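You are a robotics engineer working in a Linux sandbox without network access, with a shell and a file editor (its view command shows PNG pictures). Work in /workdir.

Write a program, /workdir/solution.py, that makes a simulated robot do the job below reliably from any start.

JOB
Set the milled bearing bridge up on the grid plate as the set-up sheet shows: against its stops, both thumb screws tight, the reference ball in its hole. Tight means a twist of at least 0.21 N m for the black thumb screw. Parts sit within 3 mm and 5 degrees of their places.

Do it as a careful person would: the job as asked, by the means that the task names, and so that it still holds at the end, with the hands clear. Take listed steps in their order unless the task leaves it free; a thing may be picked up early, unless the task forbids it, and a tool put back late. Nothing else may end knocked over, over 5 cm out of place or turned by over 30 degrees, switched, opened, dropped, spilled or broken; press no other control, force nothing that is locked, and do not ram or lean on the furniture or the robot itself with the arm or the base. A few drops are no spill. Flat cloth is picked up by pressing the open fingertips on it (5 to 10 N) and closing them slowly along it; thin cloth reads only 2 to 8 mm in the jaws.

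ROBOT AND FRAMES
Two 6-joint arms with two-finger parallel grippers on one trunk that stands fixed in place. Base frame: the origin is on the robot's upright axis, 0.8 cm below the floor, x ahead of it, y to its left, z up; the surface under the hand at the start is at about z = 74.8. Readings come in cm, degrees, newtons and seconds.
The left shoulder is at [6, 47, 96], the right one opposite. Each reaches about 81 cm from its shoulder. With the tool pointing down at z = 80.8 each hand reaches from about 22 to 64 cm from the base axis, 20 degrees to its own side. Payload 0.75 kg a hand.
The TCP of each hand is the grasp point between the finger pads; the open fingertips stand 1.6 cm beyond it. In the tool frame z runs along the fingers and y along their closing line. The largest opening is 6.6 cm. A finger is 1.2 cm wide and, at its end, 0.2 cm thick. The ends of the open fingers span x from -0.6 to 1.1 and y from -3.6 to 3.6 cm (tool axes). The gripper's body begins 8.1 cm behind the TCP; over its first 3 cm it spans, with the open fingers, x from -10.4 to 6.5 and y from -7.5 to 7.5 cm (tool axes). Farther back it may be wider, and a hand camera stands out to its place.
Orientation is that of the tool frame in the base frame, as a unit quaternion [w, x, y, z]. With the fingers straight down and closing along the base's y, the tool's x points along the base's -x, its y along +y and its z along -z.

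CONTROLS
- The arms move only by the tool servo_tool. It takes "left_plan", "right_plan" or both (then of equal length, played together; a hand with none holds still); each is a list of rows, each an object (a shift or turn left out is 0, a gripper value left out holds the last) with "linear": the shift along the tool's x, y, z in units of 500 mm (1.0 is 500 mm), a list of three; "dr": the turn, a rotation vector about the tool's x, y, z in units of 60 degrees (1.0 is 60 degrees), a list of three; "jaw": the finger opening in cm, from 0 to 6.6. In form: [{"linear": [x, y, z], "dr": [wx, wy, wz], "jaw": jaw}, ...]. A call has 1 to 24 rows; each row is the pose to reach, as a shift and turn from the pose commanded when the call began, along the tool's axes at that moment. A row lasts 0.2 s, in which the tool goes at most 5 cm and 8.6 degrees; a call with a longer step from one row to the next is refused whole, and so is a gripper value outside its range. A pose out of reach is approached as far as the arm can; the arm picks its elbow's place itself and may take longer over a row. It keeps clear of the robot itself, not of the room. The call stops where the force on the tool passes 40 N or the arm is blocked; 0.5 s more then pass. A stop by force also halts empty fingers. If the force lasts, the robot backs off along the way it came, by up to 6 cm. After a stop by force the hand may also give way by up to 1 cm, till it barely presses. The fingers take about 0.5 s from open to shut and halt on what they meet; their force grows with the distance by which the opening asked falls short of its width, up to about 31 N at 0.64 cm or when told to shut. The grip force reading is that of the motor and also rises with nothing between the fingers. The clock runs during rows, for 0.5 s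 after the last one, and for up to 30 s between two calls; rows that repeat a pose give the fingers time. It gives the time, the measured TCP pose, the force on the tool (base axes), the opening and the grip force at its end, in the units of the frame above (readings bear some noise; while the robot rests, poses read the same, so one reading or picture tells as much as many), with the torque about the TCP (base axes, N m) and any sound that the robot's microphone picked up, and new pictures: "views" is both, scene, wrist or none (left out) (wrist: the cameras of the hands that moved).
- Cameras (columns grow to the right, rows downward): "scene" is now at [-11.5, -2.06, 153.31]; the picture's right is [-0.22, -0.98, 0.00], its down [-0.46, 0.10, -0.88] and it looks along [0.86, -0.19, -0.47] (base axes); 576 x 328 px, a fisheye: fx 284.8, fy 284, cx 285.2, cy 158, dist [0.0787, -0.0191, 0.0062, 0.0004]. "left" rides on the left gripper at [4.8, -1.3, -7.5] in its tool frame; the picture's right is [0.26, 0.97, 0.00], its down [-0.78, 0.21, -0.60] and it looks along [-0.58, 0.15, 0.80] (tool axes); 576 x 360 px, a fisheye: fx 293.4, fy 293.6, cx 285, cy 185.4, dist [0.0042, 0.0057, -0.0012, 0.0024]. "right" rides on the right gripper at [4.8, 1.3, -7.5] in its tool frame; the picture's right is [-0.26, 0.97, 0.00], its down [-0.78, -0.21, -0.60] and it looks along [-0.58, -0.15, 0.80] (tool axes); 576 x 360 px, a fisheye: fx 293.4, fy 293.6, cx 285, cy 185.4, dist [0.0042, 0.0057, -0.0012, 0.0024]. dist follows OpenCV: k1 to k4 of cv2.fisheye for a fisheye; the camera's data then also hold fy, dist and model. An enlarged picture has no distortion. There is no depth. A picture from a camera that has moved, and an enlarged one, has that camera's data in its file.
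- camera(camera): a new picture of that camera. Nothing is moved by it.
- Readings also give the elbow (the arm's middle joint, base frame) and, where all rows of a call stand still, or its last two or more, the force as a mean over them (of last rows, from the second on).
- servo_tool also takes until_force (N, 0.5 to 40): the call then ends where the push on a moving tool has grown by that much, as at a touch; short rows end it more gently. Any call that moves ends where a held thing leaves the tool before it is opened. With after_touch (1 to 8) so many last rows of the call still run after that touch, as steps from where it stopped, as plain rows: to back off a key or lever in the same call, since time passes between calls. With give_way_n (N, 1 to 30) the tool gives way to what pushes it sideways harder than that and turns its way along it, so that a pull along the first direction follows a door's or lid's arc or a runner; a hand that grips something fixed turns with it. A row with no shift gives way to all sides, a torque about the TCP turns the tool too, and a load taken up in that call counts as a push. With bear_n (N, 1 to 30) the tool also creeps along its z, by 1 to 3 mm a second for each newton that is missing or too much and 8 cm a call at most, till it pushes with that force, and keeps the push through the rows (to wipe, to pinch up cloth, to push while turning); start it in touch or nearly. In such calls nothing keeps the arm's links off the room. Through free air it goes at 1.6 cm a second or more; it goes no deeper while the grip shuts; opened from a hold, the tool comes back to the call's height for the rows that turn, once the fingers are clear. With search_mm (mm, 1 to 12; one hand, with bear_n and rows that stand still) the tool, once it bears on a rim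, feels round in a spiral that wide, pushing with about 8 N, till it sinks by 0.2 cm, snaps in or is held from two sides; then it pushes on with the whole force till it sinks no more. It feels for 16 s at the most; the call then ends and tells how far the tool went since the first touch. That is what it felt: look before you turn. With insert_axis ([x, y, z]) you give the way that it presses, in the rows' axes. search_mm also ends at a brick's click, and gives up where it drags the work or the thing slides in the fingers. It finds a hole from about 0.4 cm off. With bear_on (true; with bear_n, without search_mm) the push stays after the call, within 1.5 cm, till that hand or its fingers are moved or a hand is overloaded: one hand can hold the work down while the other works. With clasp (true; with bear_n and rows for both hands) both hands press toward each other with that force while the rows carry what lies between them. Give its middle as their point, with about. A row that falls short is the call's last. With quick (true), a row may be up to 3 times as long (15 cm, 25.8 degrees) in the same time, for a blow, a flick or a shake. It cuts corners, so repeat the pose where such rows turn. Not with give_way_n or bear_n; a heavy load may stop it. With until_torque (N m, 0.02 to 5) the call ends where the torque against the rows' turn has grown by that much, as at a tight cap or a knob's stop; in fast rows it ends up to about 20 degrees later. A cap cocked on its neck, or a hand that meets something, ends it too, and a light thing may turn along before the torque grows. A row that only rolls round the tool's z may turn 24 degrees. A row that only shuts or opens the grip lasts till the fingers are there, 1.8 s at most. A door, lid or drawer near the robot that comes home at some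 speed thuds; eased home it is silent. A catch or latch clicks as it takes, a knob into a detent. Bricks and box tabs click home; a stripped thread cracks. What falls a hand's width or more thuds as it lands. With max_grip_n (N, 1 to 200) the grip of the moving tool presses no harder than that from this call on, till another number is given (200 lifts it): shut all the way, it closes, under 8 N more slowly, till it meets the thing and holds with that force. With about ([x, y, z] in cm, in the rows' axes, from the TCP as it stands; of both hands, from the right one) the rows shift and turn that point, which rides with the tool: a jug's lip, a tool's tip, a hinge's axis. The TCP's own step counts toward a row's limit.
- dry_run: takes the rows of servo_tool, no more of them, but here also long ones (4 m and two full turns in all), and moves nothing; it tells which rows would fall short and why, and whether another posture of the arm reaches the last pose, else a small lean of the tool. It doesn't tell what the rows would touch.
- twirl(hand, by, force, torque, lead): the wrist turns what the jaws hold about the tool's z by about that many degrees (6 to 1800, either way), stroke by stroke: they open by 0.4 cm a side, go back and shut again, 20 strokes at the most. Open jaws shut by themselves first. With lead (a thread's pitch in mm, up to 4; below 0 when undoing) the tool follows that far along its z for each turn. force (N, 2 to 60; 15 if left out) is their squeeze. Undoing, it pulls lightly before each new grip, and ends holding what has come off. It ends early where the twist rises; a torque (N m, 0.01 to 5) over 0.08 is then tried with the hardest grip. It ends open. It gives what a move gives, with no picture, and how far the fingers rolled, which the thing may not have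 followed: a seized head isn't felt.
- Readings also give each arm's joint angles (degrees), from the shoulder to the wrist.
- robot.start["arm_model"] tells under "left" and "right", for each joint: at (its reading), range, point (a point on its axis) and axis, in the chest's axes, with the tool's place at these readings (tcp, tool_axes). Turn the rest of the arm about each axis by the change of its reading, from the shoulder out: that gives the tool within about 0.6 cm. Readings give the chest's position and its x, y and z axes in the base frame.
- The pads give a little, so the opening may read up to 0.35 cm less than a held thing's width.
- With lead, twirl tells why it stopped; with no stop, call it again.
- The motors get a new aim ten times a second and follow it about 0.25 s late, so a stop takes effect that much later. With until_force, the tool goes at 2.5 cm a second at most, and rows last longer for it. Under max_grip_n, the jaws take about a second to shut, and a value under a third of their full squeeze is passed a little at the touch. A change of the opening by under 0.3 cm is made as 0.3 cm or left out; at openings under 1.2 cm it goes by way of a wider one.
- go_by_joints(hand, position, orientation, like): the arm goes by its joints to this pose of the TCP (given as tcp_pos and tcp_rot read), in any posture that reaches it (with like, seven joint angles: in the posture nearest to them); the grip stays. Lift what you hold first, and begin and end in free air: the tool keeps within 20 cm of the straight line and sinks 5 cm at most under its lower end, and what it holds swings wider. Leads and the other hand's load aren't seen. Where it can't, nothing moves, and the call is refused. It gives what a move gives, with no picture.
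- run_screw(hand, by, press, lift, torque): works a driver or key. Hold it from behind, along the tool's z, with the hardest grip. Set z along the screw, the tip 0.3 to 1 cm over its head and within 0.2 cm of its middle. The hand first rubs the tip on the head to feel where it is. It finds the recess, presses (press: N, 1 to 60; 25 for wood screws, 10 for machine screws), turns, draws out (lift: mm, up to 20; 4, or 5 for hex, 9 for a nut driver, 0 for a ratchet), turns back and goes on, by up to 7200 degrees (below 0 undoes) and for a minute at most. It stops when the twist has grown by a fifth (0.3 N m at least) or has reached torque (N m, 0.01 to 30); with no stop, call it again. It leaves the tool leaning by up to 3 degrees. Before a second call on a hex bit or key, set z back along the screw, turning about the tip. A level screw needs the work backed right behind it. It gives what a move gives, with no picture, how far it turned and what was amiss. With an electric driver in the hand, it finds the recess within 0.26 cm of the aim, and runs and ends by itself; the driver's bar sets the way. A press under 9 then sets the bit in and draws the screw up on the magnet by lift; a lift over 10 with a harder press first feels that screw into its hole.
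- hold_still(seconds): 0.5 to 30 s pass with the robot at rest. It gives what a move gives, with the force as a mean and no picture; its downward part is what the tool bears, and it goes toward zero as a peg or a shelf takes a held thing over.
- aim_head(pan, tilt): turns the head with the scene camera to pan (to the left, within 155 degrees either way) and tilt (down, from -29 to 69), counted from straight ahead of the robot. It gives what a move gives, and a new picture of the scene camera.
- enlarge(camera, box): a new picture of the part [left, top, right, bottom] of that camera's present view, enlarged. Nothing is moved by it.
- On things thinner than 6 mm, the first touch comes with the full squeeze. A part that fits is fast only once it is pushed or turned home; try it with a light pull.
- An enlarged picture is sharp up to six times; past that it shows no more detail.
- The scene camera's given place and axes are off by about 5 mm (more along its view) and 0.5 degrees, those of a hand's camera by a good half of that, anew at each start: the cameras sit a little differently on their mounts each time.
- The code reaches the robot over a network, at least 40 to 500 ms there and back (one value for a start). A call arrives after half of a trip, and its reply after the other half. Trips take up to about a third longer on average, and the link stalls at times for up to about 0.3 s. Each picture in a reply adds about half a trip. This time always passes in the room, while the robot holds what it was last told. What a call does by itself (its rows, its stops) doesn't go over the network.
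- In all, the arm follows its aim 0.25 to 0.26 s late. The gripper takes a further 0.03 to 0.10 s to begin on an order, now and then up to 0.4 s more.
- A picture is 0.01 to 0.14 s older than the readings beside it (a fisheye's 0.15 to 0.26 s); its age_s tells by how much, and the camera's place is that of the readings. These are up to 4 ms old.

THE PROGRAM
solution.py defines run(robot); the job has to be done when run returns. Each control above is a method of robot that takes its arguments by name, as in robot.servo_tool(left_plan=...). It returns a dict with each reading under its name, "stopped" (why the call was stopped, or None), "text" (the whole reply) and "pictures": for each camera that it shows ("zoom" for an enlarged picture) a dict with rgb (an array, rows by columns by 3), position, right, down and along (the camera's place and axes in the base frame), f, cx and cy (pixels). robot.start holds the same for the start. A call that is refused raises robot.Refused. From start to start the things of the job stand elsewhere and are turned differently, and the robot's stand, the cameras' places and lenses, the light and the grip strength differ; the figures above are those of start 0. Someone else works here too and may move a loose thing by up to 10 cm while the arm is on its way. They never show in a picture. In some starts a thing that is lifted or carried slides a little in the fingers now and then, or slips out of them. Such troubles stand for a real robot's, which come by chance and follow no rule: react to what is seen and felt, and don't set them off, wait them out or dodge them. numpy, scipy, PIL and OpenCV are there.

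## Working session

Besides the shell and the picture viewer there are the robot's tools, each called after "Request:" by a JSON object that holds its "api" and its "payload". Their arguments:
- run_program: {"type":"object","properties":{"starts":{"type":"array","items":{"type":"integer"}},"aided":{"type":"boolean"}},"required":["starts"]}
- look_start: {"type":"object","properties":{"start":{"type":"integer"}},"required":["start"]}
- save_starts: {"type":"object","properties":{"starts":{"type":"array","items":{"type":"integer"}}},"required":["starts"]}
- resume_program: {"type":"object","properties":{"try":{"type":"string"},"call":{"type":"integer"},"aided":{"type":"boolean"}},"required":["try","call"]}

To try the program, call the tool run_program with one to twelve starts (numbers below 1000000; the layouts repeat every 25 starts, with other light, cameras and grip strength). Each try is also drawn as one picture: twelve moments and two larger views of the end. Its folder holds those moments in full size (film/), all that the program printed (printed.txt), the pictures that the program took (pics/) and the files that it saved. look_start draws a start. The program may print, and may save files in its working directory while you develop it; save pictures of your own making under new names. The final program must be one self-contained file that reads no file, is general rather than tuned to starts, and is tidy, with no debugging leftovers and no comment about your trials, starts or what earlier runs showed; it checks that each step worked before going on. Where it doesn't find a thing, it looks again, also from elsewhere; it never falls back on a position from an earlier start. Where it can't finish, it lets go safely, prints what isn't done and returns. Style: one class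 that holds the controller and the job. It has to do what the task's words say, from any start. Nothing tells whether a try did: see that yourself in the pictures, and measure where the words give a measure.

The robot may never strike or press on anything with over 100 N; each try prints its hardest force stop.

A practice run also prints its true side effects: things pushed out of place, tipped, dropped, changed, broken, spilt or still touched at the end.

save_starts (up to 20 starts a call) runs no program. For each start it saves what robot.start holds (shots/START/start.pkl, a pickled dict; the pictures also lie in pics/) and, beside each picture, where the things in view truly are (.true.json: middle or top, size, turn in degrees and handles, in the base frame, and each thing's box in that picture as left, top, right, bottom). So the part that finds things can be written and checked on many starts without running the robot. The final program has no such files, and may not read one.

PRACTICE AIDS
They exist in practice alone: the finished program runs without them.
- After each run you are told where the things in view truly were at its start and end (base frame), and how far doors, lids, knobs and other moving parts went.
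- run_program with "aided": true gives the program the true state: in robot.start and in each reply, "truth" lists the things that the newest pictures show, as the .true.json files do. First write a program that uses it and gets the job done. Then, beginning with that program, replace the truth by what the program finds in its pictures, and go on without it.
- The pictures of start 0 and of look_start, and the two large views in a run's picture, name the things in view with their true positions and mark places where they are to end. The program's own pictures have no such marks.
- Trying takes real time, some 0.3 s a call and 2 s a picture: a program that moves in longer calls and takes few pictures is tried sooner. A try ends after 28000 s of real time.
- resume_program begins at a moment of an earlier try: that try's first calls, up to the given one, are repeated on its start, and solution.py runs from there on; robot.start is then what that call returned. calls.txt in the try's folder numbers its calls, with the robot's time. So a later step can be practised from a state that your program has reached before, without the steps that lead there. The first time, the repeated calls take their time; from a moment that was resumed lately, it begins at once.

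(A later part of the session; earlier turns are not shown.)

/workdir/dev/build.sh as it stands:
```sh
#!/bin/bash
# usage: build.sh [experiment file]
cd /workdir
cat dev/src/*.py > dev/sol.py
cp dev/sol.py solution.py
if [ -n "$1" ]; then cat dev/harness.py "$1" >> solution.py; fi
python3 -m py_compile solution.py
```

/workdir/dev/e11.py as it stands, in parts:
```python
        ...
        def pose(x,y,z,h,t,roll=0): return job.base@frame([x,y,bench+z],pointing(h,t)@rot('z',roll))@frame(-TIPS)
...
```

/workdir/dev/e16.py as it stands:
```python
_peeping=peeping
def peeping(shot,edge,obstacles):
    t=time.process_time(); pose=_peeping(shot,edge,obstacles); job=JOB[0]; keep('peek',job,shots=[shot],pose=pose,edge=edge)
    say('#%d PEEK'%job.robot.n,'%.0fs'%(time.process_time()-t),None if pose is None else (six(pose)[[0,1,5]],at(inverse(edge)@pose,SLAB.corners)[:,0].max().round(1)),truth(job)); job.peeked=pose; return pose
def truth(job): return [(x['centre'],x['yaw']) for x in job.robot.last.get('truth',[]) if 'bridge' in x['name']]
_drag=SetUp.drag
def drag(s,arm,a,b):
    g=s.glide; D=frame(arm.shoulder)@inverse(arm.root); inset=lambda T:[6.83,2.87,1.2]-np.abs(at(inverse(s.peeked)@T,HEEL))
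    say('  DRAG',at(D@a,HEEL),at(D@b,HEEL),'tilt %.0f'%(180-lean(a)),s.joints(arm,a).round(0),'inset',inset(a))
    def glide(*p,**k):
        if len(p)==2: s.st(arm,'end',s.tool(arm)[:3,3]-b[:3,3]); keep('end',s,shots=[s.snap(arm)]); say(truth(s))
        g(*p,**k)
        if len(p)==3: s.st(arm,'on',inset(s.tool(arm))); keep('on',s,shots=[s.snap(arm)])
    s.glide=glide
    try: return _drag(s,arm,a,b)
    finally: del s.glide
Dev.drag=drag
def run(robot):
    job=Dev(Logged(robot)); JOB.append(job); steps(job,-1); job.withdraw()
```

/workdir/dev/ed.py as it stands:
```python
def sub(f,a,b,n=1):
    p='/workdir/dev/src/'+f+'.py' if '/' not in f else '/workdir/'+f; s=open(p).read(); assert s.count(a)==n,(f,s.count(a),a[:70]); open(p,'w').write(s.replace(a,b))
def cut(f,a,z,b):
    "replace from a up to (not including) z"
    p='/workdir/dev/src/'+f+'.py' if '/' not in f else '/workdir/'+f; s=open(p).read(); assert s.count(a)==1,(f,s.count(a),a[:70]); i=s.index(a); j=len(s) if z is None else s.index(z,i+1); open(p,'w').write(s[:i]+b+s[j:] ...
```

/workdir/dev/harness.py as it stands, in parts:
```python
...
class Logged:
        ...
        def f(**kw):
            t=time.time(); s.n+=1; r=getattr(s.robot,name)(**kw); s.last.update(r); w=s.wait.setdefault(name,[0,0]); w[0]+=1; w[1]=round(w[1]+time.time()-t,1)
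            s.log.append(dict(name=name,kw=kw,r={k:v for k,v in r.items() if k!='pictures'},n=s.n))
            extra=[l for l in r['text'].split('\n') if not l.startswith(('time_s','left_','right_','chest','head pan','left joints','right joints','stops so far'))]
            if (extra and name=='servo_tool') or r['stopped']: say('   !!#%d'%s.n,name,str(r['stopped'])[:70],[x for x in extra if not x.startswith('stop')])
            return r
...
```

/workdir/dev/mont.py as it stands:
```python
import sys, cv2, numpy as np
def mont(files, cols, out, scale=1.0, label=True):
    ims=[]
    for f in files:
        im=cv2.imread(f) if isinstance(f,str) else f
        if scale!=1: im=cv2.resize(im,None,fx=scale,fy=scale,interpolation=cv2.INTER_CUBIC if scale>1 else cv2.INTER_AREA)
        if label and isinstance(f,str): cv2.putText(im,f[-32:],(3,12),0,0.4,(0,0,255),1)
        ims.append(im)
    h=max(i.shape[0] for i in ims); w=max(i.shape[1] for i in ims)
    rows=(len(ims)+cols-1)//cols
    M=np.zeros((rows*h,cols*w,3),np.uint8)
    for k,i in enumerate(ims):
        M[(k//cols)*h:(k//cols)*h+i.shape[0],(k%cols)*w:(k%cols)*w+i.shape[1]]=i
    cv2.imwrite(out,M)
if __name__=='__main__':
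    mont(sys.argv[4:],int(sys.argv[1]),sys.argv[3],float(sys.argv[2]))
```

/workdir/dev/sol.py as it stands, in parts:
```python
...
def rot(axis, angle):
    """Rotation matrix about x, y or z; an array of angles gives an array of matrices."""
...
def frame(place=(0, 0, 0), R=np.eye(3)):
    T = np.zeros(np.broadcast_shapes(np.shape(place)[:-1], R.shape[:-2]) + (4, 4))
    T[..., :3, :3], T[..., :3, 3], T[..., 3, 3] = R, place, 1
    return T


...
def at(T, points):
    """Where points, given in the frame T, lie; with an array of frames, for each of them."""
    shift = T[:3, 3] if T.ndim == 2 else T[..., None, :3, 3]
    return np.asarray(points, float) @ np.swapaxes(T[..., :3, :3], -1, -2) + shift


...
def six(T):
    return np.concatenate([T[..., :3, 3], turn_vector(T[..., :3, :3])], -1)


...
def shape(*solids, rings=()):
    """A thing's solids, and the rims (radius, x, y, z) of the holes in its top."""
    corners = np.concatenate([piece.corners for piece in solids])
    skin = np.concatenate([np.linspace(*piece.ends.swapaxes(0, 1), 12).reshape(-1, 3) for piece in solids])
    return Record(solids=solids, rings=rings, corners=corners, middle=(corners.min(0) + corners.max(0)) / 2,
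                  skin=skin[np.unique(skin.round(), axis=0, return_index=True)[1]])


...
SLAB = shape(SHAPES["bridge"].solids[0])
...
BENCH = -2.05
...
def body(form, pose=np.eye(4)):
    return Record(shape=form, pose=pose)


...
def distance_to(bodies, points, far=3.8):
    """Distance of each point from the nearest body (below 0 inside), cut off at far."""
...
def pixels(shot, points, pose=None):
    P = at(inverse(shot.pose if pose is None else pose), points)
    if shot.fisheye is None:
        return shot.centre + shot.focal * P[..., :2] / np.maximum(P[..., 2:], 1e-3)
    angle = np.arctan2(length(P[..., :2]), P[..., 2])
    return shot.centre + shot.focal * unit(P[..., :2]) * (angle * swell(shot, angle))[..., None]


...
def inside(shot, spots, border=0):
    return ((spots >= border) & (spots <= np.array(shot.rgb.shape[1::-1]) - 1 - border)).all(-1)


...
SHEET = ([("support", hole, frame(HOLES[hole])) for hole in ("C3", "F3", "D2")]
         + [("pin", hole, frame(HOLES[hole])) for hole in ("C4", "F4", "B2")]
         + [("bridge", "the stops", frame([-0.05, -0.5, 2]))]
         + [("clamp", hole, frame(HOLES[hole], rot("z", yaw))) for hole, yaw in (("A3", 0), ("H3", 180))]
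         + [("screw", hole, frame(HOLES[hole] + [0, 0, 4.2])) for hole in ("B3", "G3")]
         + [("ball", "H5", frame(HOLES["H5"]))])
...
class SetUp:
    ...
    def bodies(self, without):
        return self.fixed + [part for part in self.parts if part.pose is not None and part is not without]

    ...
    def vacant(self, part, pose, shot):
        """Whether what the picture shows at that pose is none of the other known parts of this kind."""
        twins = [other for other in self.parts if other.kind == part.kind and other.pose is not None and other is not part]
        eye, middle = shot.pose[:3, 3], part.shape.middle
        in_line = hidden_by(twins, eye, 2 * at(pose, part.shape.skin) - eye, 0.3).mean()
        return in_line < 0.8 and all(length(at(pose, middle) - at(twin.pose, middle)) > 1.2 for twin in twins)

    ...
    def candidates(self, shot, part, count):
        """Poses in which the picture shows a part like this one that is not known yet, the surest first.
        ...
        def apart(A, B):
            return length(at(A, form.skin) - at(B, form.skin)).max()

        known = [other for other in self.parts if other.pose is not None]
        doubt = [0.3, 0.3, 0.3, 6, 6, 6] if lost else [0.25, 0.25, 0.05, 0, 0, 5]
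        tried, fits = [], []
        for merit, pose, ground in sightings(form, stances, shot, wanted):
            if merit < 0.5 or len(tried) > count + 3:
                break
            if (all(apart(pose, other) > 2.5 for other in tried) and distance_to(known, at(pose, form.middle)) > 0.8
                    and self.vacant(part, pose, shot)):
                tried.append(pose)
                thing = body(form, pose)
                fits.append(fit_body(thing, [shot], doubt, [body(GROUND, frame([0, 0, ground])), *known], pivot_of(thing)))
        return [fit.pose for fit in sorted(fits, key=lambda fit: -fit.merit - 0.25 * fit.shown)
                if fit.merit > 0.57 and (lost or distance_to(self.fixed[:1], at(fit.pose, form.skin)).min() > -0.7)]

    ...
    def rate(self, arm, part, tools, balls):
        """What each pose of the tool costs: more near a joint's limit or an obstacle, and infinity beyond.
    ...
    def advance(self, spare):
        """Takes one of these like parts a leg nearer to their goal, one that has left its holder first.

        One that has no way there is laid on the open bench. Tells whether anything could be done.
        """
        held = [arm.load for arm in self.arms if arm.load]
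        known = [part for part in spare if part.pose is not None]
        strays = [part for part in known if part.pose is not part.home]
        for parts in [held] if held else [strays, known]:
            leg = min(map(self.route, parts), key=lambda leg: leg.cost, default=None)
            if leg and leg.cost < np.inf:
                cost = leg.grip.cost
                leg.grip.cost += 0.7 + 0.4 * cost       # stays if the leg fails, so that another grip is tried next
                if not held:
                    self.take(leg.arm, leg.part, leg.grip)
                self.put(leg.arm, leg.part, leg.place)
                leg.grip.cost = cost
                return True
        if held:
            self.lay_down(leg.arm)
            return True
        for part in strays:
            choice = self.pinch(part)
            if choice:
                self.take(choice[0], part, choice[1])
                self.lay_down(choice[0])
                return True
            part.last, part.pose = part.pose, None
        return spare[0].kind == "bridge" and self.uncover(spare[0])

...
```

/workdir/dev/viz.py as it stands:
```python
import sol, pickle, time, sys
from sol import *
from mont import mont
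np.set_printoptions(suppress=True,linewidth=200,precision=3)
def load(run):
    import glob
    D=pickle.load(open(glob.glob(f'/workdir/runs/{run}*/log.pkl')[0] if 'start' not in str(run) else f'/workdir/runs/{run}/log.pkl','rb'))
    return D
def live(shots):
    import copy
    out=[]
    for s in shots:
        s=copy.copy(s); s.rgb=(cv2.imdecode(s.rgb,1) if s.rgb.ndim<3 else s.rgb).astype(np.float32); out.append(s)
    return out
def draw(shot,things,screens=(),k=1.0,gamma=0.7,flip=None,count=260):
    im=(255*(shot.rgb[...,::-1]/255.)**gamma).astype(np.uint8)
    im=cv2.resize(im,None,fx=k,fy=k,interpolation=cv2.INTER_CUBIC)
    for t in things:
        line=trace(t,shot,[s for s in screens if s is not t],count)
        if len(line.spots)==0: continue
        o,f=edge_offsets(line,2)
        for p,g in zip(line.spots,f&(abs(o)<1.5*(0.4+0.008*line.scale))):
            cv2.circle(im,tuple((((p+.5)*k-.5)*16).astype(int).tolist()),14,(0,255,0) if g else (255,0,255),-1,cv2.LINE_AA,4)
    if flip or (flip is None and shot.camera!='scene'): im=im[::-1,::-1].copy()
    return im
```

```bash
cd /workdir/dev && python3 - <<'E'
from ed import *
sub('60_see','''            if (all(apart(pose, other) > 2.5 for other in tried) and distance_to(known, at(pose, form.middle)) > 0.8
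                    and self.vacant(part, pose, shot)):
''','''            if (all(apart(pose, other) > 2.5 for other in tried) and self.vacant(part, pose, shot)
                    and distance_to(known, at(pose, form.solids[0].middle)) > 0.8):
''')
E
cat src/*.py > sol.py; cat > /tmp/v4.py <<'E'
import sys; sys.path.insert(0,'/workdir/dev')
from viz import *
import sol
D=load('054_start331'); K=D['keep']
n,d=pickle.load(open('/workdir/runs/054_start331/cp_8.pkl','rb')); job=object.__new__(SetUp); job.__dict__.update(d)
part=[p for p in job.parts if p.kind=='screw' and p.pose[1,3]>3][0]; part.pose=None; part.last=np.eye(4); part.goal=SHEET[9][2]
seen=set(); _f=sol.fit_body; F=[]
def fb(t,*a,**k): f=_f(t,*a,**k); F.append((t.pose,f)); return f
sol.fit_body=fb
ims=[]
for i,k in enumerate(K[:128]):
    if k['tag']=='find' and k['n'] not in seen:
        seen.add(k['n']); s=live(k['shots'])[0]; F.clear()
        if not inside(s,pixels(s,[-7.5,0,6])): continue
        got=job.candidates(s,part,1)
        print(k['n'],s.camera,[(six(p).round(1).tolist(),six(f.pose).round(1).tolist(),round(f.merit,2),round(f.shown,2)) for p,f in F if f.merit>0.5])
        im=draw(s,[body(part.shape,g) for g in got[:1]],job.bodies(part)); ims.append(cv2.resize(im,(400,400*im.shape[0]//im.shape[1])))
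mont(ims,4,'/tmp/m.png')
E
python3 /tmp/v4.py
```

```text
316 scene [([-7.5, 0.5, 4.2, 0.0, 0.0, 0.0], [-7.4, 0.5, 4.1, -2.1, 0.0, -0.8], np.float64(0.83), np.float64(0.46)), ([-7.7, -3.5, 7.9, 0.0, 0.0, 0.0], [-7.8, -3.4, 7.8, -4.7, -0.6, -0.7], np.float64(0.52), np.float64(0.72)), ([-8.2, 0.7, 1.2, 61.3, 61.3, -74.0], [-8.2, 0.8, 1.4, 60.1, 60.4, -75.0], np.float64(0.55), np.float64(0.23))]
323 scene [([-7.5, 1.5, 3.4, 0.0, 0.0, 0.0], [-7.4, 1.3, 3.3, -1.5, 0.9, -1.9], np.float64(0.82), np.float64(0.4)), ([-7.6, -0.1, 4.0, -22.0, 0.0, 0.0], [-7.5, 0.0, 4.5, -4.1, 0.3, 0.3], np.float64(0.78), np.float64(0.51)), ([-7.7, -3.3, 7.9, 0.0, 0.0, 0.0], [-7.7, -3.3, 7.7, -4.7, 1.2, -0.2], np.float64(0.5), np.float64(0.72))]
330 left [([-7.0, 0.7, 4.0, 19.1, -11.0, 0.0], [-7.0, 0.6, 4.4, 15.1, -11.6, -0.7], np.float64(0.71), np.float64(0.38)), ([-7.0, 0.0, 4.0, -8.7, -5.0, -0.0], [-7.1, 0.1, 4.3, -4.3, -5.6, 0.4], np.float64(0.72), np.float64(0.45))]
332 left [([-7.0, 0.5, 4.0, 5.0, -8.7, -0.0], [-7.1, 0.3, 4.1, -0.9, 0.5, 1.2], np.float64(0.86), np.float64(0.42)), ([-7.6, 0.3, 4.0, -11.0, 19.1, 0.0], [-7.4, 0.1, 4.4, -3.7, 5.4, 0.3], np.float64(0.8), np.float64(0.47)), ([-6.9, -0.1, 4.0, -22.0, 0.0, 0.0], [-7.2, -0.0, 4.3, -11.2, 0.0, 0.2], np.float64(0.62), np.float64(0.53))]
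338 right [([7.4, -8.9, -0.8, -109.8, 9.6, 132.5], [7.5, -9.6, -1.0, -117.0, -3.4, 136.0], np.float64(0.51), np.float64(0.35)), ([26.8, -1.3, 4.4, -80.7, 46.6, 97.3], [26.7, -1.3, 4.4, -83.6, 45.5, 98.0], np.float64(0.52), np.float64(0.24))]
344 left [([-7.2, -5.0, 4.4, -104.4, 18.4, 126.0], [-7.3, -4.8, 4.7, -99.2, 18.4, 129.0], np.float64(0.54), np.float64(0.25)), ([-8.2, -6.2, 4.4, 109.8, 9.6, -132.5], [-8.4, -6.1, 4.4, 105.6, 11.6, -133.7], np.float64(0.76), np.float64(0.22))]
348 left [([-12.7, 6.9, 0.1, 0.0, 180.0, 0.0], [-12.5, 7.1, 0.3, -0.1, 177.2, 5.4], np.float64(0.53), np.float64(0.28))]
```

View /tmp/m.png

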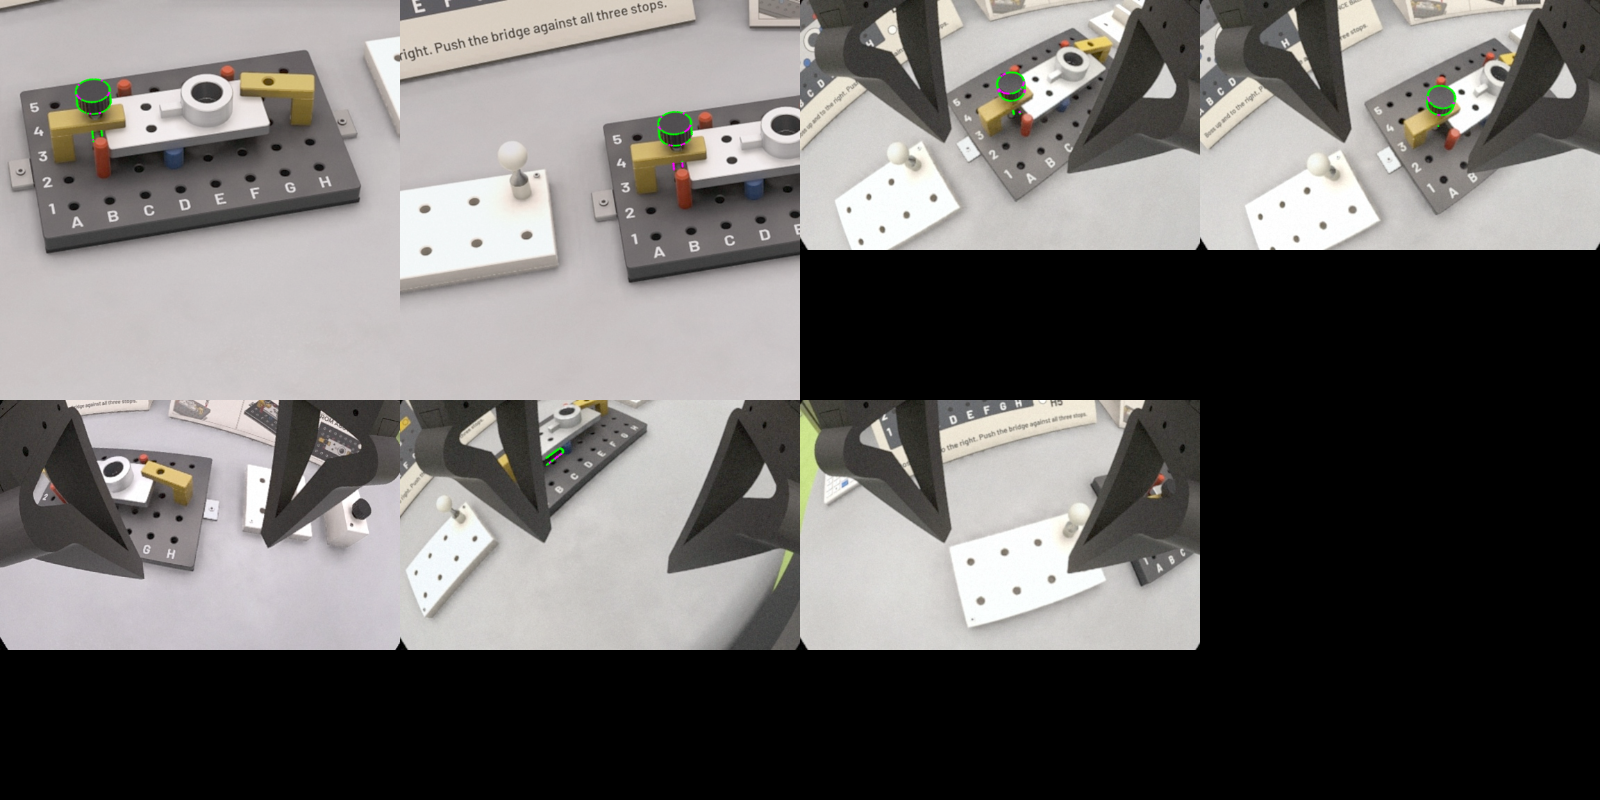

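```bash
cd /workdir/dev && python3 - <<'E'
from ed import *
sub('70_job','''        One that has no way there is laid on the open bench. Tells whether anything could be done.
''','''        One that has no way there, or keeps failing as it is held, is laid on the open bench.
        Tells whether anything could be done.
''')
sub('70_job','''            if leg and leg.cost < np.inf:
''','''            if leg and leg.cost < np.inf and not (held and len(leg.part.tried) > 4):
''')
E
cat src/*.py > sol.py; cat > /tmp/v5.py <<'E'
import sys; sys.path.insert(0,'/workdir/dev')
from viz import *
n,d=pickle.load(open('/workdir/runs/054_start333/cp_5.pkl','rb')); job=object.__new__(SetUp); job.__dict__.update(d)
part=[p for p in job.parts if p.kind=='bridge'][0]; arm=job.arms[1]
G=np.array([g.pose for g in part.grips]); B=np.array([g.balls for g in part.grips])
print('     ',' '.join('%4d'%x for x in range(14,36,2)))
for y in np.arange(-5,-15,-1):
    row=[]
    for x in range(14,36,2):
        P=frame([x,y,BENCH],rot('z',-6))
        room=distance_to([job.fixed[0],*job.fixed[2:]],at(P,SLAB.skin)).min()
        c=job.rate(arm,part,P@G,B)
        row.append(('%3d'%np.isfinite(c).sum())+('#' if room<0 else '.' if room<1.5 else ' '))
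    print('%5d'%y,' '.join(row))
print([ (b.shape.corners.min(0),b.shape.corners.max(0),b.pose[:3,3]) for b in job.fixed[2:]])
E
python3 /tmp/v5.py; ls ../runs/054_start333/pics | grep zoom | head -30 | tr '\n' ' '
```

```text
        14   16   18   20   22   24   26   28   30   32   34
   -5  91#  49#  14#   4#   1#   0#   1#   3#   7#   2#   1#
   -6  62#  43#  17#   3#   2.   0.   0.   0.   1.   0.   5.
   -7  41#  32#  17#   4#   0.   0.   0.   0.   0.   2.  31.
   -8  37#  28#  15#   0#   0    0    0    0    0    6   36 
   -9  32#  23#   7#   0#   0    0    0    0    0    2   34 
  -10  26#  12#   0#   0.   0    0    0    0    0    0   28 
  -11  16#   0#   0#   0.   0    0    0    0    0    0   16 
  -12   6#   0#   0#   0.   0    0    0    0    0    0    4 
  -13   0.   0.   0.   0.   0    0    0    0    0    0    0 
  -14   0    0    0    0    0    0    0    0    0    0    0 
[(array([-2.7  , -2.725, -7.   ]), array([15.316,  7.512,  0.   ]), array([-33.846,  -3.34 ,  -0.3  ])), (array([-2.7, -2.7, -3. ]), array([7.2  , 8.106, 3.2  ]), array([21.436,  0.334, -0.295])), (array([-2.7, -2.7, -7. ]), array([2.701, 8.122, 0.   ]), array([35.084,  0.323,  3.386]))]
004_zoom.json 004_zoom.png 006_zoom.json 006_zoom.png 025_zoom.json 025_zoom.png 026_zoom.json 026_zoom.png 027_zoom.json 027_zoom.png 028_zoom.json 028_zoom.png 030_zoom.json 030_zoom.png 031_zoom.json 031_zoom.png 032_zoom.json 032_zoom.png 033_zoom.json 033_zoom.png 035_zoom.json 035_zoom.png 036_zoom.json 036_zoom.png 037_zoom.json 037_zoom.png 076_zoom.json 076_zoom.png 088_zoom.json 088_zoom.png 
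```

```bash
cd /workdir/dev && cat und.py | head -30; python3 und.py 2>&1 | tail -40
```

```text
from lay import *
import glob,os
def things(n):
    out=[]
    for f in sorted(glob.glob(f'/workdir/shots/{n}/pics/*.true.json'),reverse=True):
        for t in json.load(open(f))['things']:
            if not any(o['centre']==t['centre'] for o in out): out.append(t)
    return out
import lay; lay.true_things=things
N=sorted(int(d) for d in os.listdir('/workdir/shots'))
BR={}
for n in N:
    b=[t for t in things(n) if 'bridge' in t['name']]
    if b:
        try: BR.setdefault(n%25,inverse(true_plate(n))@frame(np.r_[b[0]['centre'][:2],b[0]['foot_top_z'][0]],rot('z',b[0]['yaw'])))
        except Exception: pass
if __name__=='__main__':
  print(len(N))
  for n in N:
    try: P=true_plate(n)
    except Exception: print(n,'?'); continue
    if P[0,3]<50:
        B=P@BR[n%25] if n%25 in BR else np.eye(4); c=at(B,SHAPES['bridge'].corners)
        print(n,n%25,P[:3,3].round(1),bearing(P[:3,0]).round(0),'bridge',six(B)[[0,1,5]].round(1),'boss',at(B,[2,0,0])[:2].round(1),'max x %.1f min y %.1f'%(c[:,0].max(),c[:,1].min()))
145
5 5 [ 40.5 -42.7  76.4] -125.0 bridge [  12.1  -53.9 -132. ] boss [ 10.8 -55.4] max x 18.8 min y -60.9
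11 11 [ 33.4 -75.5  76.4] -134.0 bridge [   8.4  -73.2 -158. ] boss [  6.5 -73.9] max x 15.8 min y -78.4
14 14 [ 39.1 -43.2  76.6] -128.0 bridge [   7.4  -50.8 -136. ] boss [  6.  -52.1] max x 14.3 min y -57.6
20 20 [ 32.3 -47.6  76.6] -137.0 bridge [   5.   -45.8 -120. ] boss [  4.  -47.6] max x 10.9 min y -53.2
29 4 [ 40.4 -43.3  76.4] -128.0 bridge [  11.5  -46.5 -113. ] boss [ 10.7 -48.3] max x 16.8 min y -53.9
30 5 [ 40.5 -42.7  76.1] -125.0 bridge [  12.1  -53.9 -132. ] boss [ 10.8 -55.4] max x 18.8 min y -60.9
38 13 [ 39.  -41.7  76.6] -128.0 bridge [ 12.4 -38.9 -90.1] boss [ 12.4 -40.9] max x 15.3 min y -45.8
41 16 [ 39.6 -40.7  76.4] -124.0 bridge [  13.7  -54.9 -110. ] boss [ 13.  -56.7] max x 18.7 min y -62.3
502 2 [ 37.8 -43.3  76.1] -127.0 bridge [  8.3 -56.  -94. ] boss [  8.1 -58. ] max x 11.6 min y -63.0
515 15 [ 22.1 -55.2  76. ] -148.0 bridge [  -0.2  -47.9 -174. ] boss [ -2.2 -48.1] max x 6.9 min y -51.5
530 5 [ 40.5 -42.7  76.4] -125.0 bridge [  12.1  -53.9 -132. ] boss [ 10.8 -55.4] max x 18.8 min y -60.9
537 12 [ 41.4 -42.3  75.6] -126.0 bridge [  21.1  -56.7 -123. ] boss [ 20.  -58.3] max x 27.2 min y -64.0
539 14 [ 39.1 -43.3  76.4] -128.0 bridge [   7.4  -50.8 -136. ] boss [  6.  -52.2] max x 14.3 min y -57.6
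554 4 [ 40.4 -43.3  76.4] -128.0 bridge [  11.5  -46.5 -113. ] boss [ 10.7 -48.3] max x 16.8 min y -53.9
555 5 [ 40.5 -42.7  76.4] -125.0 bridge [  12.1  -53.9 -132. ] boss [ 10.8 -55.4] max x 18.8 min y -60.9
560 10 [ 36.9 -43.6  76.4] -130.0 bridge [   4.3  -48.1 -118.9] boss [  3.4 -49.9] max x 10.1 min y -55.5
570 20 [ 32.3 -47.6  76.4] -137.0 bridge [   5.   -45.9 -120. ] boss [  4.  -47.6] max x 10.9 min y -53.2
573 23 [ 35.4 -47.   76.1] -135.0 bridge [   2.7  -52.8 -154.9] boss [  0.9 -53.6] max x 10.1 min y -58.3
574 24 [ 39.3 -41.6  76.1] -126.0 bridge [  13.8  -50.1 -127. ] boss [ 12.6 -51.7] max x 20.2 min y -57.3
598 23 [ 35.4 -47.   76.2] -135.0 bridge [   2.7  -52.8 -154.9] boss [  0.9 -53.6] max x 10.1 min y -58.3
599 24 [ 39.3 -41.6  76.1] -126.0 bridge [  13.8  -50.1 -127. ] boss [ 12.6 -51.7] max x 20.2 min y -57.3
```

```bash
cd /workdir && bash dev/build.sh dev/e16.py
```

```text
(no output)
```

Request:
{"api": "run_program", "payload": {"starts": [331,339,340,341,342,343,344,345,346,347,348,349], "aided": true}}

```text
start 331: the program ran to its end; ended at 1326 s after 586 calls; force stops 0; side effects: none; picture: runs/055_start331/film.png
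truly, at the start (base frame, cm): blue support middle [46.9, 33.3, 76.8], turned -78.0 degrees; red stop pin middle [47.7, 29.2, 77.7], turned -78.0 degrees; blue support middle [48.6, 25.1, 76.8], turned -78.0 degrees; red stop pin middle [51.6, 34.3, 77.7], turned -78.0 degrees; blue support middle [52.4, 30.2, 76.8], turned -78.0 degrees; red stop pin middle [53.3, 26.1, 77.7], turned -78.0 degrees; reference ball middle [54.1, 22.0, 78.8], turned -78.0 degrees; milled bearing bridge middle [39.1, -19.6, 76.1], turned -96.0 degrees; yellow clamp middle [62.1, -22.2, 77.9], turned -78.0 degrees; yellow clamp middle [67.4, -21.1, 77.9], turned -78.0 degrees; black thumb screw middle [64.4, -33.3, 78.7], turned -78.0 degrees; black thumb screw middle [69.7, -32.2, 78.7], turned -78.0 degrees
truly, at the end (base frame, cm): blue support middle [53.8, 1.8, 77.0], turned -54.0 degrees; red stop pin middle [52.6, 7.7, 78.0], turned -122.0 degrees; reference ball middle [65.1, -8.1, 79.0], turned -105.0 degrees; milled bearing bridge middle [56.6, 0.9, 80.1], turned -78.0 degrees; yellow clamp middle [55.5, 9.0, 78.1], turned -76.0 degrees; yellow clamp middle [58.7, -7.1, 78.1], turned 104.0 degrees; black thumb screw middle [58.6, -6.4, 79.5], turned -61.0 degrees; black thumb screw middle [55.5, 8.3, 79.5], turned -37.0 degrees

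start 339: the program ran to its end; ended at 1404 s after 644 calls; force stops 0; side effects: none; picture: runs/055_start339/film.png
truly, at the start (base frame, cm): blue support middle [50.9, 30.2, 75.6], turned -83.0 degrees; red stop pin middle [51.4, 26.1, 76.6], turned -83.0 degrees; blue support middle [51.8, 21.9, 75.6], turned -83.0 degrees; red stop pin middle [55.6, 30.8, 76.6], turned -83.0 degrees; blue support middle [56.1, 26.6, 75.6], turned -83.0 degrees; red stop pin middle [56.6, 22.5, 76.6], turned -83.0 degrees; reference ball middle [57.1, 18.3, 77.6], turned -83.0 degrees; milled bearing bridge middle [41.2, -30.7, 75.0], turned -91.0 degrees; yellow clamp middle [61.3, -26.4, 76.7], turned -83.0 degrees; yellow clamp middle [66.6, -25.8, 76.7], turned -83.0 degrees; black thumb screw middle [62.6, -37.7, 77.5], turned -83.0 degrees; black thumb screw middle [68.0, -37.0, 77.5], turned -83.0 degrees; set-up sheet middle [74.4, 23.5, 86.6], turned -69.0 degrees
truly, at the end (base frame, cm): blue support middle [55.0, -1.8, 75.8], turned -46.0 degrees; red stop pin middle [54.3, 4.2, 76.8], turned -125.0 degrees; red stop pin middle [60.7, 1.9, 76.8], turned -61.0 degrees; reference ball middle [65.4, -12.7, 77.8], turned -119.0 degrees; milled bearing bridge middle [57.8, -2.9, 79.0], turned -84.0 degrees; yellow clamp middle [59.1, -11.1, 76.9], turned 99.0 degrees; yellow clamp middle [57.3, 5.2, 76.9], turned -82.0 degrees; black thumb screw middle [59.1, -10.4, 78.3], turned -111.0 degrees; black thumb screw middle [57.3, 4.5, 78.3], turned -109.0 degrees

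start 340: the program ran to its end; ended at 1359 s after 602 calls; force stops 0; side effects: none; picture: runs/055_start340/film.png
truly, at the start (base frame, cm): blue support middle [58.8, 10.4, 75.6], turned -103.0 degrees; red stop pin middle [57.9, 6.3, 76.6], turned -103.0 degrees; blue support middle [56.9, 2.2, 75.6], turned -103.0 degrees; red stop pin middle [63.5, 9.3, 76.6], turned -103.0 degrees; blue support middle [62.5, 5.2, 75.6], turned -103.0 degrees; red stop pin middle [61.6, 1.1, 76.6], turned -103.0 degrees; reference ball middle [60.7, -2.9, 77.6], turned -103.0 degrees; milled bearing bridge middle [33.7, -34.0, 75.0], turned -129.0 degrees; yellow clamp middle [49.7, -46.5, 76.7], turned -103.0 degrees; yellow clamp middle [55.0, -47.6, 76.7], turned -103.0 degrees; black thumb screw middle [47.2, -57.5, 77.5], turned -103.0 degrees; black thumb screw middle [52.5, -58.7, 77.5], turned -103.0 degrees; leaflet middle [71.2, -52.5, 86.6], turned -97.0 degrees
truly, at the end (base frame, cm): blue support middle [53.7, -27.7, 75.8], turned 158.0 degrees; red stop pin middle [58.6, -19.6, 76.8], turned -156.0 degrees; blue support middle [55.7, -18.9, 75.8], turned -177.0 degrees; red stop pin middle [56.7, -28.4, 76.8], turned 153.0 degrees; blue support middle [52.1, -21.2, 75.8], turned 175.0 degrees; red stop pin middle [53.4, -15.3, 76.8], turned -170.0 degrees; reference ball middle [58.2, -34.9, 77.8], turned -83.0 degrees; milled bearing bridge middle [54.2, -23.2, 79.0], turned -103.0 degrees; yellow clamp middle [52.9, -31.3, 76.9], turned 77.0 degrees; yellow clamp middle [56.4, -15.3, 76.9], turned -103.0 degrees; black thumb screw middle [53.0, -30.6, 78.3], turned -80.0 degrees; black thumb screw middle [56.3, -16.0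, 78.3], turned -91.0 degrees

start 341: the program ran to its end; ended at 1474 s after 617 calls; force stops 0; side effects: none; picture: runs/055_start341/film.png
truly, at the start (base frame, cm): blue support middle [46.8, 31.7, 75.6], turned -79.0 degrees; red stop pin middle [47.6, 27.6, 76.6], turned -79.0 degrees; blue support middle [48.4, 23.5, 75.6], turned -79.0 degrees; red stop pin middle [51.5, 32.7, 76.6], turned -79.0 degrees; blue support middle [52.3, 28.5, 75.6], turned -79.0 degrees; red stop pin middle [53.1, 24.4, 76.6], turned -79.0 degrees; reference ball middle [54.0, 20.3, 77.6], turned -79.0 degrees; milled bearing bridge middle [48.5, -29.1, 75.0], turned -65.0 degrees; yellow clamp middle [61.7, -23.9, 76.7], turned -79.0 degrees; yellow clamp middle [67.0, -22.8, 76.7], turned -79.0 degrees; black thumb screw middle [63.9, -35.0, 77.5], turned -79.0 degrees; black thumb screw middle [69.2, -33.9, 77.5], turned -79.0 degrees; set-up sheet middle [78.8, 31.6, 86.6], turned -89.0 degrees
truly, at the end (base frame, cm): blue support middle [53.5, 0.1, 75.8], turned -54.0 degrees; red stop pin middle [52.3, 6.0, 76.8], turned -121.0 degrees; red stop pin middle [58.9, 4.3, 76.8], turned -56.0 degrees; reference ball middle [64.7, -9.9, 77.8], turned -101.0 degrees; milled bearing bridge middle [56.3, -0.8, 78.9], turned -79.0 degrees; yellow clamp middle [55.2, 7.3, 76.9], turned -79.0 degrees; yellow clamp middle [58.3, -8.8, 76.9], turned 104.0 degrees; black thumb screw middle [58.2, -8.1, 78.3], turned -74.0 degrees; black thumb screw middle [55.3, 6.6, 78.3], turned -111.0 degrees

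start 342: the program ran to its end; ended at 1579 s after 603 calls; force stops 0; side effects: none; picture: runs/055_start342/film.png
truly, at the start (base frame, cm): blue support middle [51.5, 29.1, 75.5], turned -85.0 degrees; red stop pin middle [51.9, 24.9, 76.5], turned -85.0 degrees; blue support middle [52.2, 20.7, 75.5], turned -85.0 degrees; red stop pin middle [56.3, 29.5, 76.5], turned -85.0 degrees; blue support middle [56.7, 25.3, 75.5], turned -85.0 degrees; red stop pin middle [57.0, 21.1, 76.5], turned -85.0 degrees; reference ball middle [57.4, 16.9, 77.5], turned -85.0 degrees; milled bearing bridge middle [38.0, -22.5, 74.9], turned -74.0 degrees; yellow clamp middle [60.0, -27.9, 76.6], turned -85.0 degrees; yellow clamp middle [65.4, -27.4, 76.6], turned -85.0 degrees; black thumb screw middle [61.0, -39.2, 77.4], turned -85.0 degrees; black thumb screw middle [66.4, -38.7, 77.4], turned -85.0 degrees; set-up sheet middle [78.0, 20.4, 86.6], turned -90.0 degrees
truly, at the end (base frame, cm): blue support middle [54.6, -3.1, 75.7], turned -53.0 degrees; red stop pin middle [54.1, 3.0, 76.8], turned -79.0 degrees; reference ball middle [64.6, -14.3, 77.7], turned -130.0 degrees; milled bearing bridge middle [57.3, -4.2, 78.9], turned -86.0 degrees; yellow clamp middle [57.1, 3.9, 76.8], turned -84.0 degrees; yellow clamp middle [58.4, -12.5, 76.8], turned 97.0 degrees; black thumb screw middle [58.4, -11.8, 78.2], turned -85.0 degrees; black thumb screw middle [57.1, 3.1, 78.2], turned -110.0 degrees

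start 343: the program ran to its end; ended at 1013 s after 435 calls; force stops 0; side effects: none; picture: runs/055_start343/film.png
truly, at the start (base frame, cm): blue support middle [51.7, 30.0, 76.8], turned -82.0 degrees; red stop pin middle [52.2, 25.9, 77.8], turned -82.0 degrees; blue support middle [52.8, 21.7, 76.8], turned -82.0 degrees; red stop pin middle [56.4, 30.7, 77.8], turned -82.0 degrees; blue support middle [57.0, 26.5, 76.8], turned -82.0 degrees; reference ball middle [58.1, 18.2, 78.8], turned -82.0 degrees; milled bearing bridge middle [49.4, -27.0, 76.1], turned -39.0 degrees; yellow clamp middle [63.0, -26.4, 77.9], turned -82.0 degrees; yellow clamp middle [68.4, -25.7, 77.9], turned -82.0 degrees; black thumb screw middle [64.5, -37.7, 78.7], turned -82.0 degrees; black thumb screw middle [69.9, -36.9, 78.7], turned -82.0 degrees; set-up sheet middle [82.3, 26.1, 87.8], turned -75.0 degrees
truly, at the end (base frame, cm): red stop pin middle [55.6, 4.0, 78.0], turned -66.0 degrees; red stop pin middle [63.2, -7.0, 78.0], turned -82.0 degrees; red stop pin middle [62.0, 1.9, 78.0], turned -63.0 degrees; reference ball middle [58.1, 18.2, 78.8], turned -82.0 degrees; milled bearing bridge middle [59.1, -3.1, 80.1], turned -83.0 degrees; yellow clamp middle [58.5, 5.1, 78.1], turned -82.0 degrees; yellow clamp middle [74.5, -29.2, 77.2], turned -71.0 degrees; black thumb screw middle [64.5, -37.7, 78.7], turned -82.0 degrees; black thumb screw middle [69.9, -36.9, 78.7], turned -82.0 degrees
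Traceback (most recent call last):
  File "solution.py", line 1754, in steps
    job.step(SHEET[k][0],SHEET[k][2]); checkpoint(job,k)
    ~~~~~~~~^^^^^^^^^^^^^^^^^^^^^^^^^
  File "solution.py", line 1612, in step
    raise RuntimeError(f"no {kind} was found that a hand can bring to its place")
RuntimeError: no clamp was found that a hand can bring to its place

start 344: the program ran to its end; ended at 1333 s after 590 calls; force stops 0; side effects: none; picture: runs/055_start344/film.png
truly, at the start (base frame, cm): blue support middle [50.7, 27.5, 76.2], turned -85.0 degrees; red stop pin middle [51.0, 23.3, 77.2], turned -85.0 degrees; blue support middle [51.4, 19.2, 76.2], turned -85.0 degrees; red stop pin middle [55.4, 27.9, 77.2], turned -85.0 degrees; blue support middle [55.8, 23.7, 76.2], turned -85.0 degrees; red stop pin middle [56.1, 19.5, 77.2], turned -85.0 degrees; reference ball middle [56.5, 15.4, 78.2], turned -85.0 degrees; milled bearing bridge middle [49.4, -38.1, 75.5], turned -60.0 degrees; yellow clamp middle [59.1, -29.4, 77.3], turned -85.0 degrees; yellow clamp middle [64.5, -29.0, 77.3], turned -85.0 degrees; black thumb screw middle [60.0, -40.7, 78.1], turned -85.0 degrees
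truly, at the end (base frame, cm): blue support middle [53.7, -4.6, 76.4], turned -138.0 degrees; red stop pin middle [53.2, 1.4, 77.4], turned -132.0 degrees; reference ball middle [63.7, -15.8, 78.4], turned -95.0 degrees; milled bearing bridge middle [56.4, -5.7, 79.5], turned -85.0 degrees; yellow clamp middle [56.2, 2.4, 77.5], turned -84.0 degrees; yellow clamp middle [57.5, -14.1, 77.5], turned 96.0 degrees; black thumb screw middle [57.5, -13.4, 78.9], turned -95.0 degrees; black thumb screw middle [56.2, 1.6, 78.9], turned -115.0 degrees

start 345: the program ran to its end; ended at 1468 s after 636 calls; force stops 0; side effects: none; picture: runs/055_start345/film.png
truly, at the start (base frame, cm): blue support middle [54.2, 23.1, 76.8], turned -92.0 degrees; red stop pin middle [54.1, 18.9, 77.7], turned -92.0 degrees; blue support middle [53.9, 14.7, 76.8], turned -92.0 degrees; red stop pin middle [59.0, 22.9, 77.7], turned -92.0 degrees; blue support middle [58.9, 18.7, 76.8], turned -92.0 degrees; red stop pin middle [58.7, 14.5, 77.7], turned -92.0 degrees; reference ball middle [58.6, 10.3, 78.7], turned -92.0 degrees; milled bearing bridge middle [36.0, -28.9, 76.1], turned -75.0 degrees; yellow clamp middle [56.0, -34.4, 77.8], turned -92.0 degrees; yellow clamp middle [61.3, -34.6, 77.8], turned -92.0 degrees; black thumb screw middle [55.6, -45.8, 78.6], turned -92.0 degrees; black thumb screw middle [61.0, -46.0, 78.6], turned -92.0 degrees
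truly, at the end (base frame, cm): blue support middle [53.5, -9.2, 77.0], turned -114.0 degrees; red stop pin middle [53.7, -3.1, 78.0], turned -67.0 degrees; reference ball middle [62.1, -21.5, 78.9], turned -125.0 degrees; milled bearing bridge middle [55.9, -10.6, 80.1], turned -92.0 degrees; yellow clamp middle [56.3, -19.0, 78.0], turned 87.0 degrees; yellow clamp middle [56.7, -2.6, 78.0], turned -92.0 degrees; black thumb screw middle [56.2, -18.3, 79.4], turned -90.0 degrees; black thumb screw middle [56.7, -3.3, 79.4], turned -103.0 degrees

start 346: the program ran to its end; ended at 1296 s after 592 calls; force stops 0; side effects: none; picture: runs/055_start346/film.png
truly, at the start (base frame, cm): blue support middle [47.8, 35.0, 76.2], turned -77.0 degrees; red stop pin middle [48.8, 30.9, 77.2], turned -77.0 degrees; blue support middle [49.7, 26.8, 76.2], turned -77.0 degrees; red stop pin middle [52.5, 36.1, 77.2], turned -77.0 degrees; blue support middle [53.4, 32.0, 76.2], turned -77.0 degrees; red stop pin middle [54.4, 27.9, 77.2], turned -77.0 degrees; reference ball middle [55.3, 23.8, 78.2], turned -77.0 degrees; milled bearing bridge middle [45.5, -18.0, 75.6], turned -84.0 degrees; yellow clamp middle [64.3, -20.1, 77.3], turned -77.0 degrees; yellow clamp middle [69.6, -18.9, 77.3], turned -77.0 degrees; black thumb screw middle [66.9, -31.2, 78.1], turned -77.0 degrees; black thumb screw middle [72.1, -30.0, 78.1], turned -77.0 degrees; set-up sheet middle [78.0, 30.7, 87.2], turned -81.0 degrees
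truly, at the end (base frame, cm): blue support middle [55.5, 3.6, 76.4], turned -42.0 degrees; red stop pin middle [54.1, 9.5, 77.4], turned -73.0 degrees; reference ball middle [66.9, -6.1, 78.4], turned -86.0 degrees; milled bearing bridge middle [58.3, 2.8, 79.6], turned -78.0 degrees; yellow clamp middle [56.8, 10.8, 77.5], turned -79.0 degrees; yellow clamp middle [60.6, -5.2, 77.5], turned 103.0 degrees; black thumb screw middle [57.0, 10.1, 78.9], turned -69.0 degrees; black thumb screw middle [60.4, -4.5, 78.9], turned -77.0 degrees

start 347: the program ran to its end; ended at 1540 s after 656 calls; force stops 0; side effects: none; picture: runs/055_start347/film.png
truly, at the start (base frame, cm): blue support middle [48.2, 33.5, 75.8], turned -80.0 degrees; red stop pin middle [48.9, 29.3, 76.8], turned -80.0 degrees; blue support middle [49.6, 25.2, 75.8], turned -80.0 degrees; red stop pin middle [52.9, 34.3, 76.8], turned -80.0 degrees; blue support middle [53.6, 30.1, 75.8], turned -80.0 degrees; red stop pin middle [54.4, 26.0, 76.8], turned -80.0 degrees; reference ball middle [55.1, 21.9, 77.8], turned -80.0 degrees; milled bearing bridge middle [43.0, -21.1, 75.2], turned -85.0 degrees; yellow clamp middle [61.8, -22.5, 76.9], turned -80.0 degrees; yellow clamp middle [67.1, -21.6, 76.9], turned -80.0 degrees; black thumb screw middle [63.7, -33.7, 77.7], turned -80.0 degrees; black thumb screw middle [69.0, -32.7, 77.7], turned -80.0 degrees
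truly, at the end (base frame, cm): blue support middle [54.2, 1.7, 76.0], turned -52.0 degrees; red stop pin middle [53.1, 7.7, 77.1], turned -127.0 degrees; reference ball middle [65.1, -8.5, 78.0], turned -102.0 degrees; milled bearing bridge middle [56.9, 0.9, 79.2], turned -79.0 degrees; yellow clamp middle [58.7, -7.4, 77.1], turned 102.0 degrees; yellow clamp middle [55.9, 8.9, 77.1], turned -82.0 degrees; black thumb screw middle [56.1, 8.1, 78.5], turned -29.0 degrees; black thumb screw middle [58.7, -6.6, 78.5], turned -78.0 degrees

start 348: the program ran to its end; ended at 1501 s after 701 calls; force stops 0; side effects: none; picture: runs/055_start348/film.png
truly, at the start (base frame, cm): blue support middle [54.7, 25.6, 76.1], turned -90.0 degrees; red stop pin middle [54.7, 21.4, 77.0], turned -90.0 degrees; blue support middle [54.8, 17.2, 76.1], turned -90.0 degrees; red stop pin middle [59.5, 25.6, 77.0], turned -90.0 degrees; blue support middle [59.5, 21.4, 76.1], turned -90.0 degrees; red stop pin middle [59.6, 17.2, 77.0], turned -90.0 degrees; reference ball middle [59.6, 13.0, 78.0], turned -90.0 degrees; milled bearing bridge middle [39.2, -35.4, 75.4], turned -110.0 degrees; yellow clamp middle [58.6, -31.8, 77.2], turned -90.0 degrees; yellow clamp middle [64.0, -31.8, 77.2], turned -90.0 degrees; black thumb screw middle [58.7, -43.2, 78.0], turned -90.0 degrees; black thumb screw middle [64.1, -43.2, 78.0], turned -90.0 degrees; set-up sheet middle [77.1, 14.9, 87.1], turned -81.0 degrees
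truly, at the end (base frame, cm): blue support middle [55.2, -6.7, 76.3], turned -94.0 degrees; red stop pin middle [55.2, -0.7, 77.3], turned -134.0 degrees; reference ball middle [64.3, -18.7, 78.2], turned -113.0 degrees; milled bearing bridge middle [57.7, -8.2, 79.4], turned -90.0 degrees; yellow clamp middle [58.2, 0.0, 77.3], turned -91.0 degrees; yellow clamp middle [58.2, -16.4, 77.3], turned 92.0 degrees; black thumb screw middle [58.3, -15.7, 78.7], turned -97.0 degrees; black thumb screw middle [58.2, -0.7, 78.7], turned -116.0 degrees

start 349: the program ran to its end; ended at 1273 s after 613 calls; force stops 0; side effects: none; picture: runs/055_start349/film.png
truly, at the start (base frame, cm): blue support middle [48.8, 31.3, 76.5], turned -81.0 degrees; red stop pin middle [49.4, 27.2, 77.4], turned -81.0 degrees; blue support middle [50.1, 23.0, 76.5], turned -81.0 degrees; red stop pin middle [53.6, 32.0, 77.4], turned -81.0 degrees; blue support middle [54.2, 27.9, 76.5], turned -81.0 degrees; red stop pin middle [54.8, 23.7, 77.4], turned -81.0 degrees; reference ball middle [55.4, 19.6, 78.4], turned -81.0 degrees; milled bearing bridge middle [45.2, -25.6, 75.8], turned -82.0 degrees; yellow clamp middle [61.0, -24.9, 77.5], turned -81.0 degrees; yellow clamp middle [66.3, -24.1, 77.5], turned -81.0 degrees; black thumb screw middle [62.7, -36.2, 78.3], turned -81.0 degrees; black thumb screw middle [68.0, -35.4, 78.3], turned -81.0 degrees; set-up sheet middle [73.4, 23.5, 87.5], turned -77.0 degrees
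truly, at the end (base frame, cm): blue support middle [54.0, -0.6, 76.6], turned -59.0 degrees; red stop pin middle [53.1, 5.4, 77.6], turned -106.0 degrees; red stop pin middle [59.5, 3.3, 77.6], turned -128.0 degrees; reference ball middle [64.7, -11.1, 78.6], turned -133.0 degrees; milled bearing bridge middle [56.7, -1.7, 79.8], turned -81.0 degrees; yellow clamp middle [56.0, 6.6, 77.7], turned -80.0 degrees; yellow clamp middle [58.3, -9.7, 77.7], turned 100.0 degrees; black thumb screw middle [58.3, -9.0, 79.1], turned -112.0 degrees; black thumb screw middle [56.1, 5.8, 79.1], turned -107.0 degrees
```

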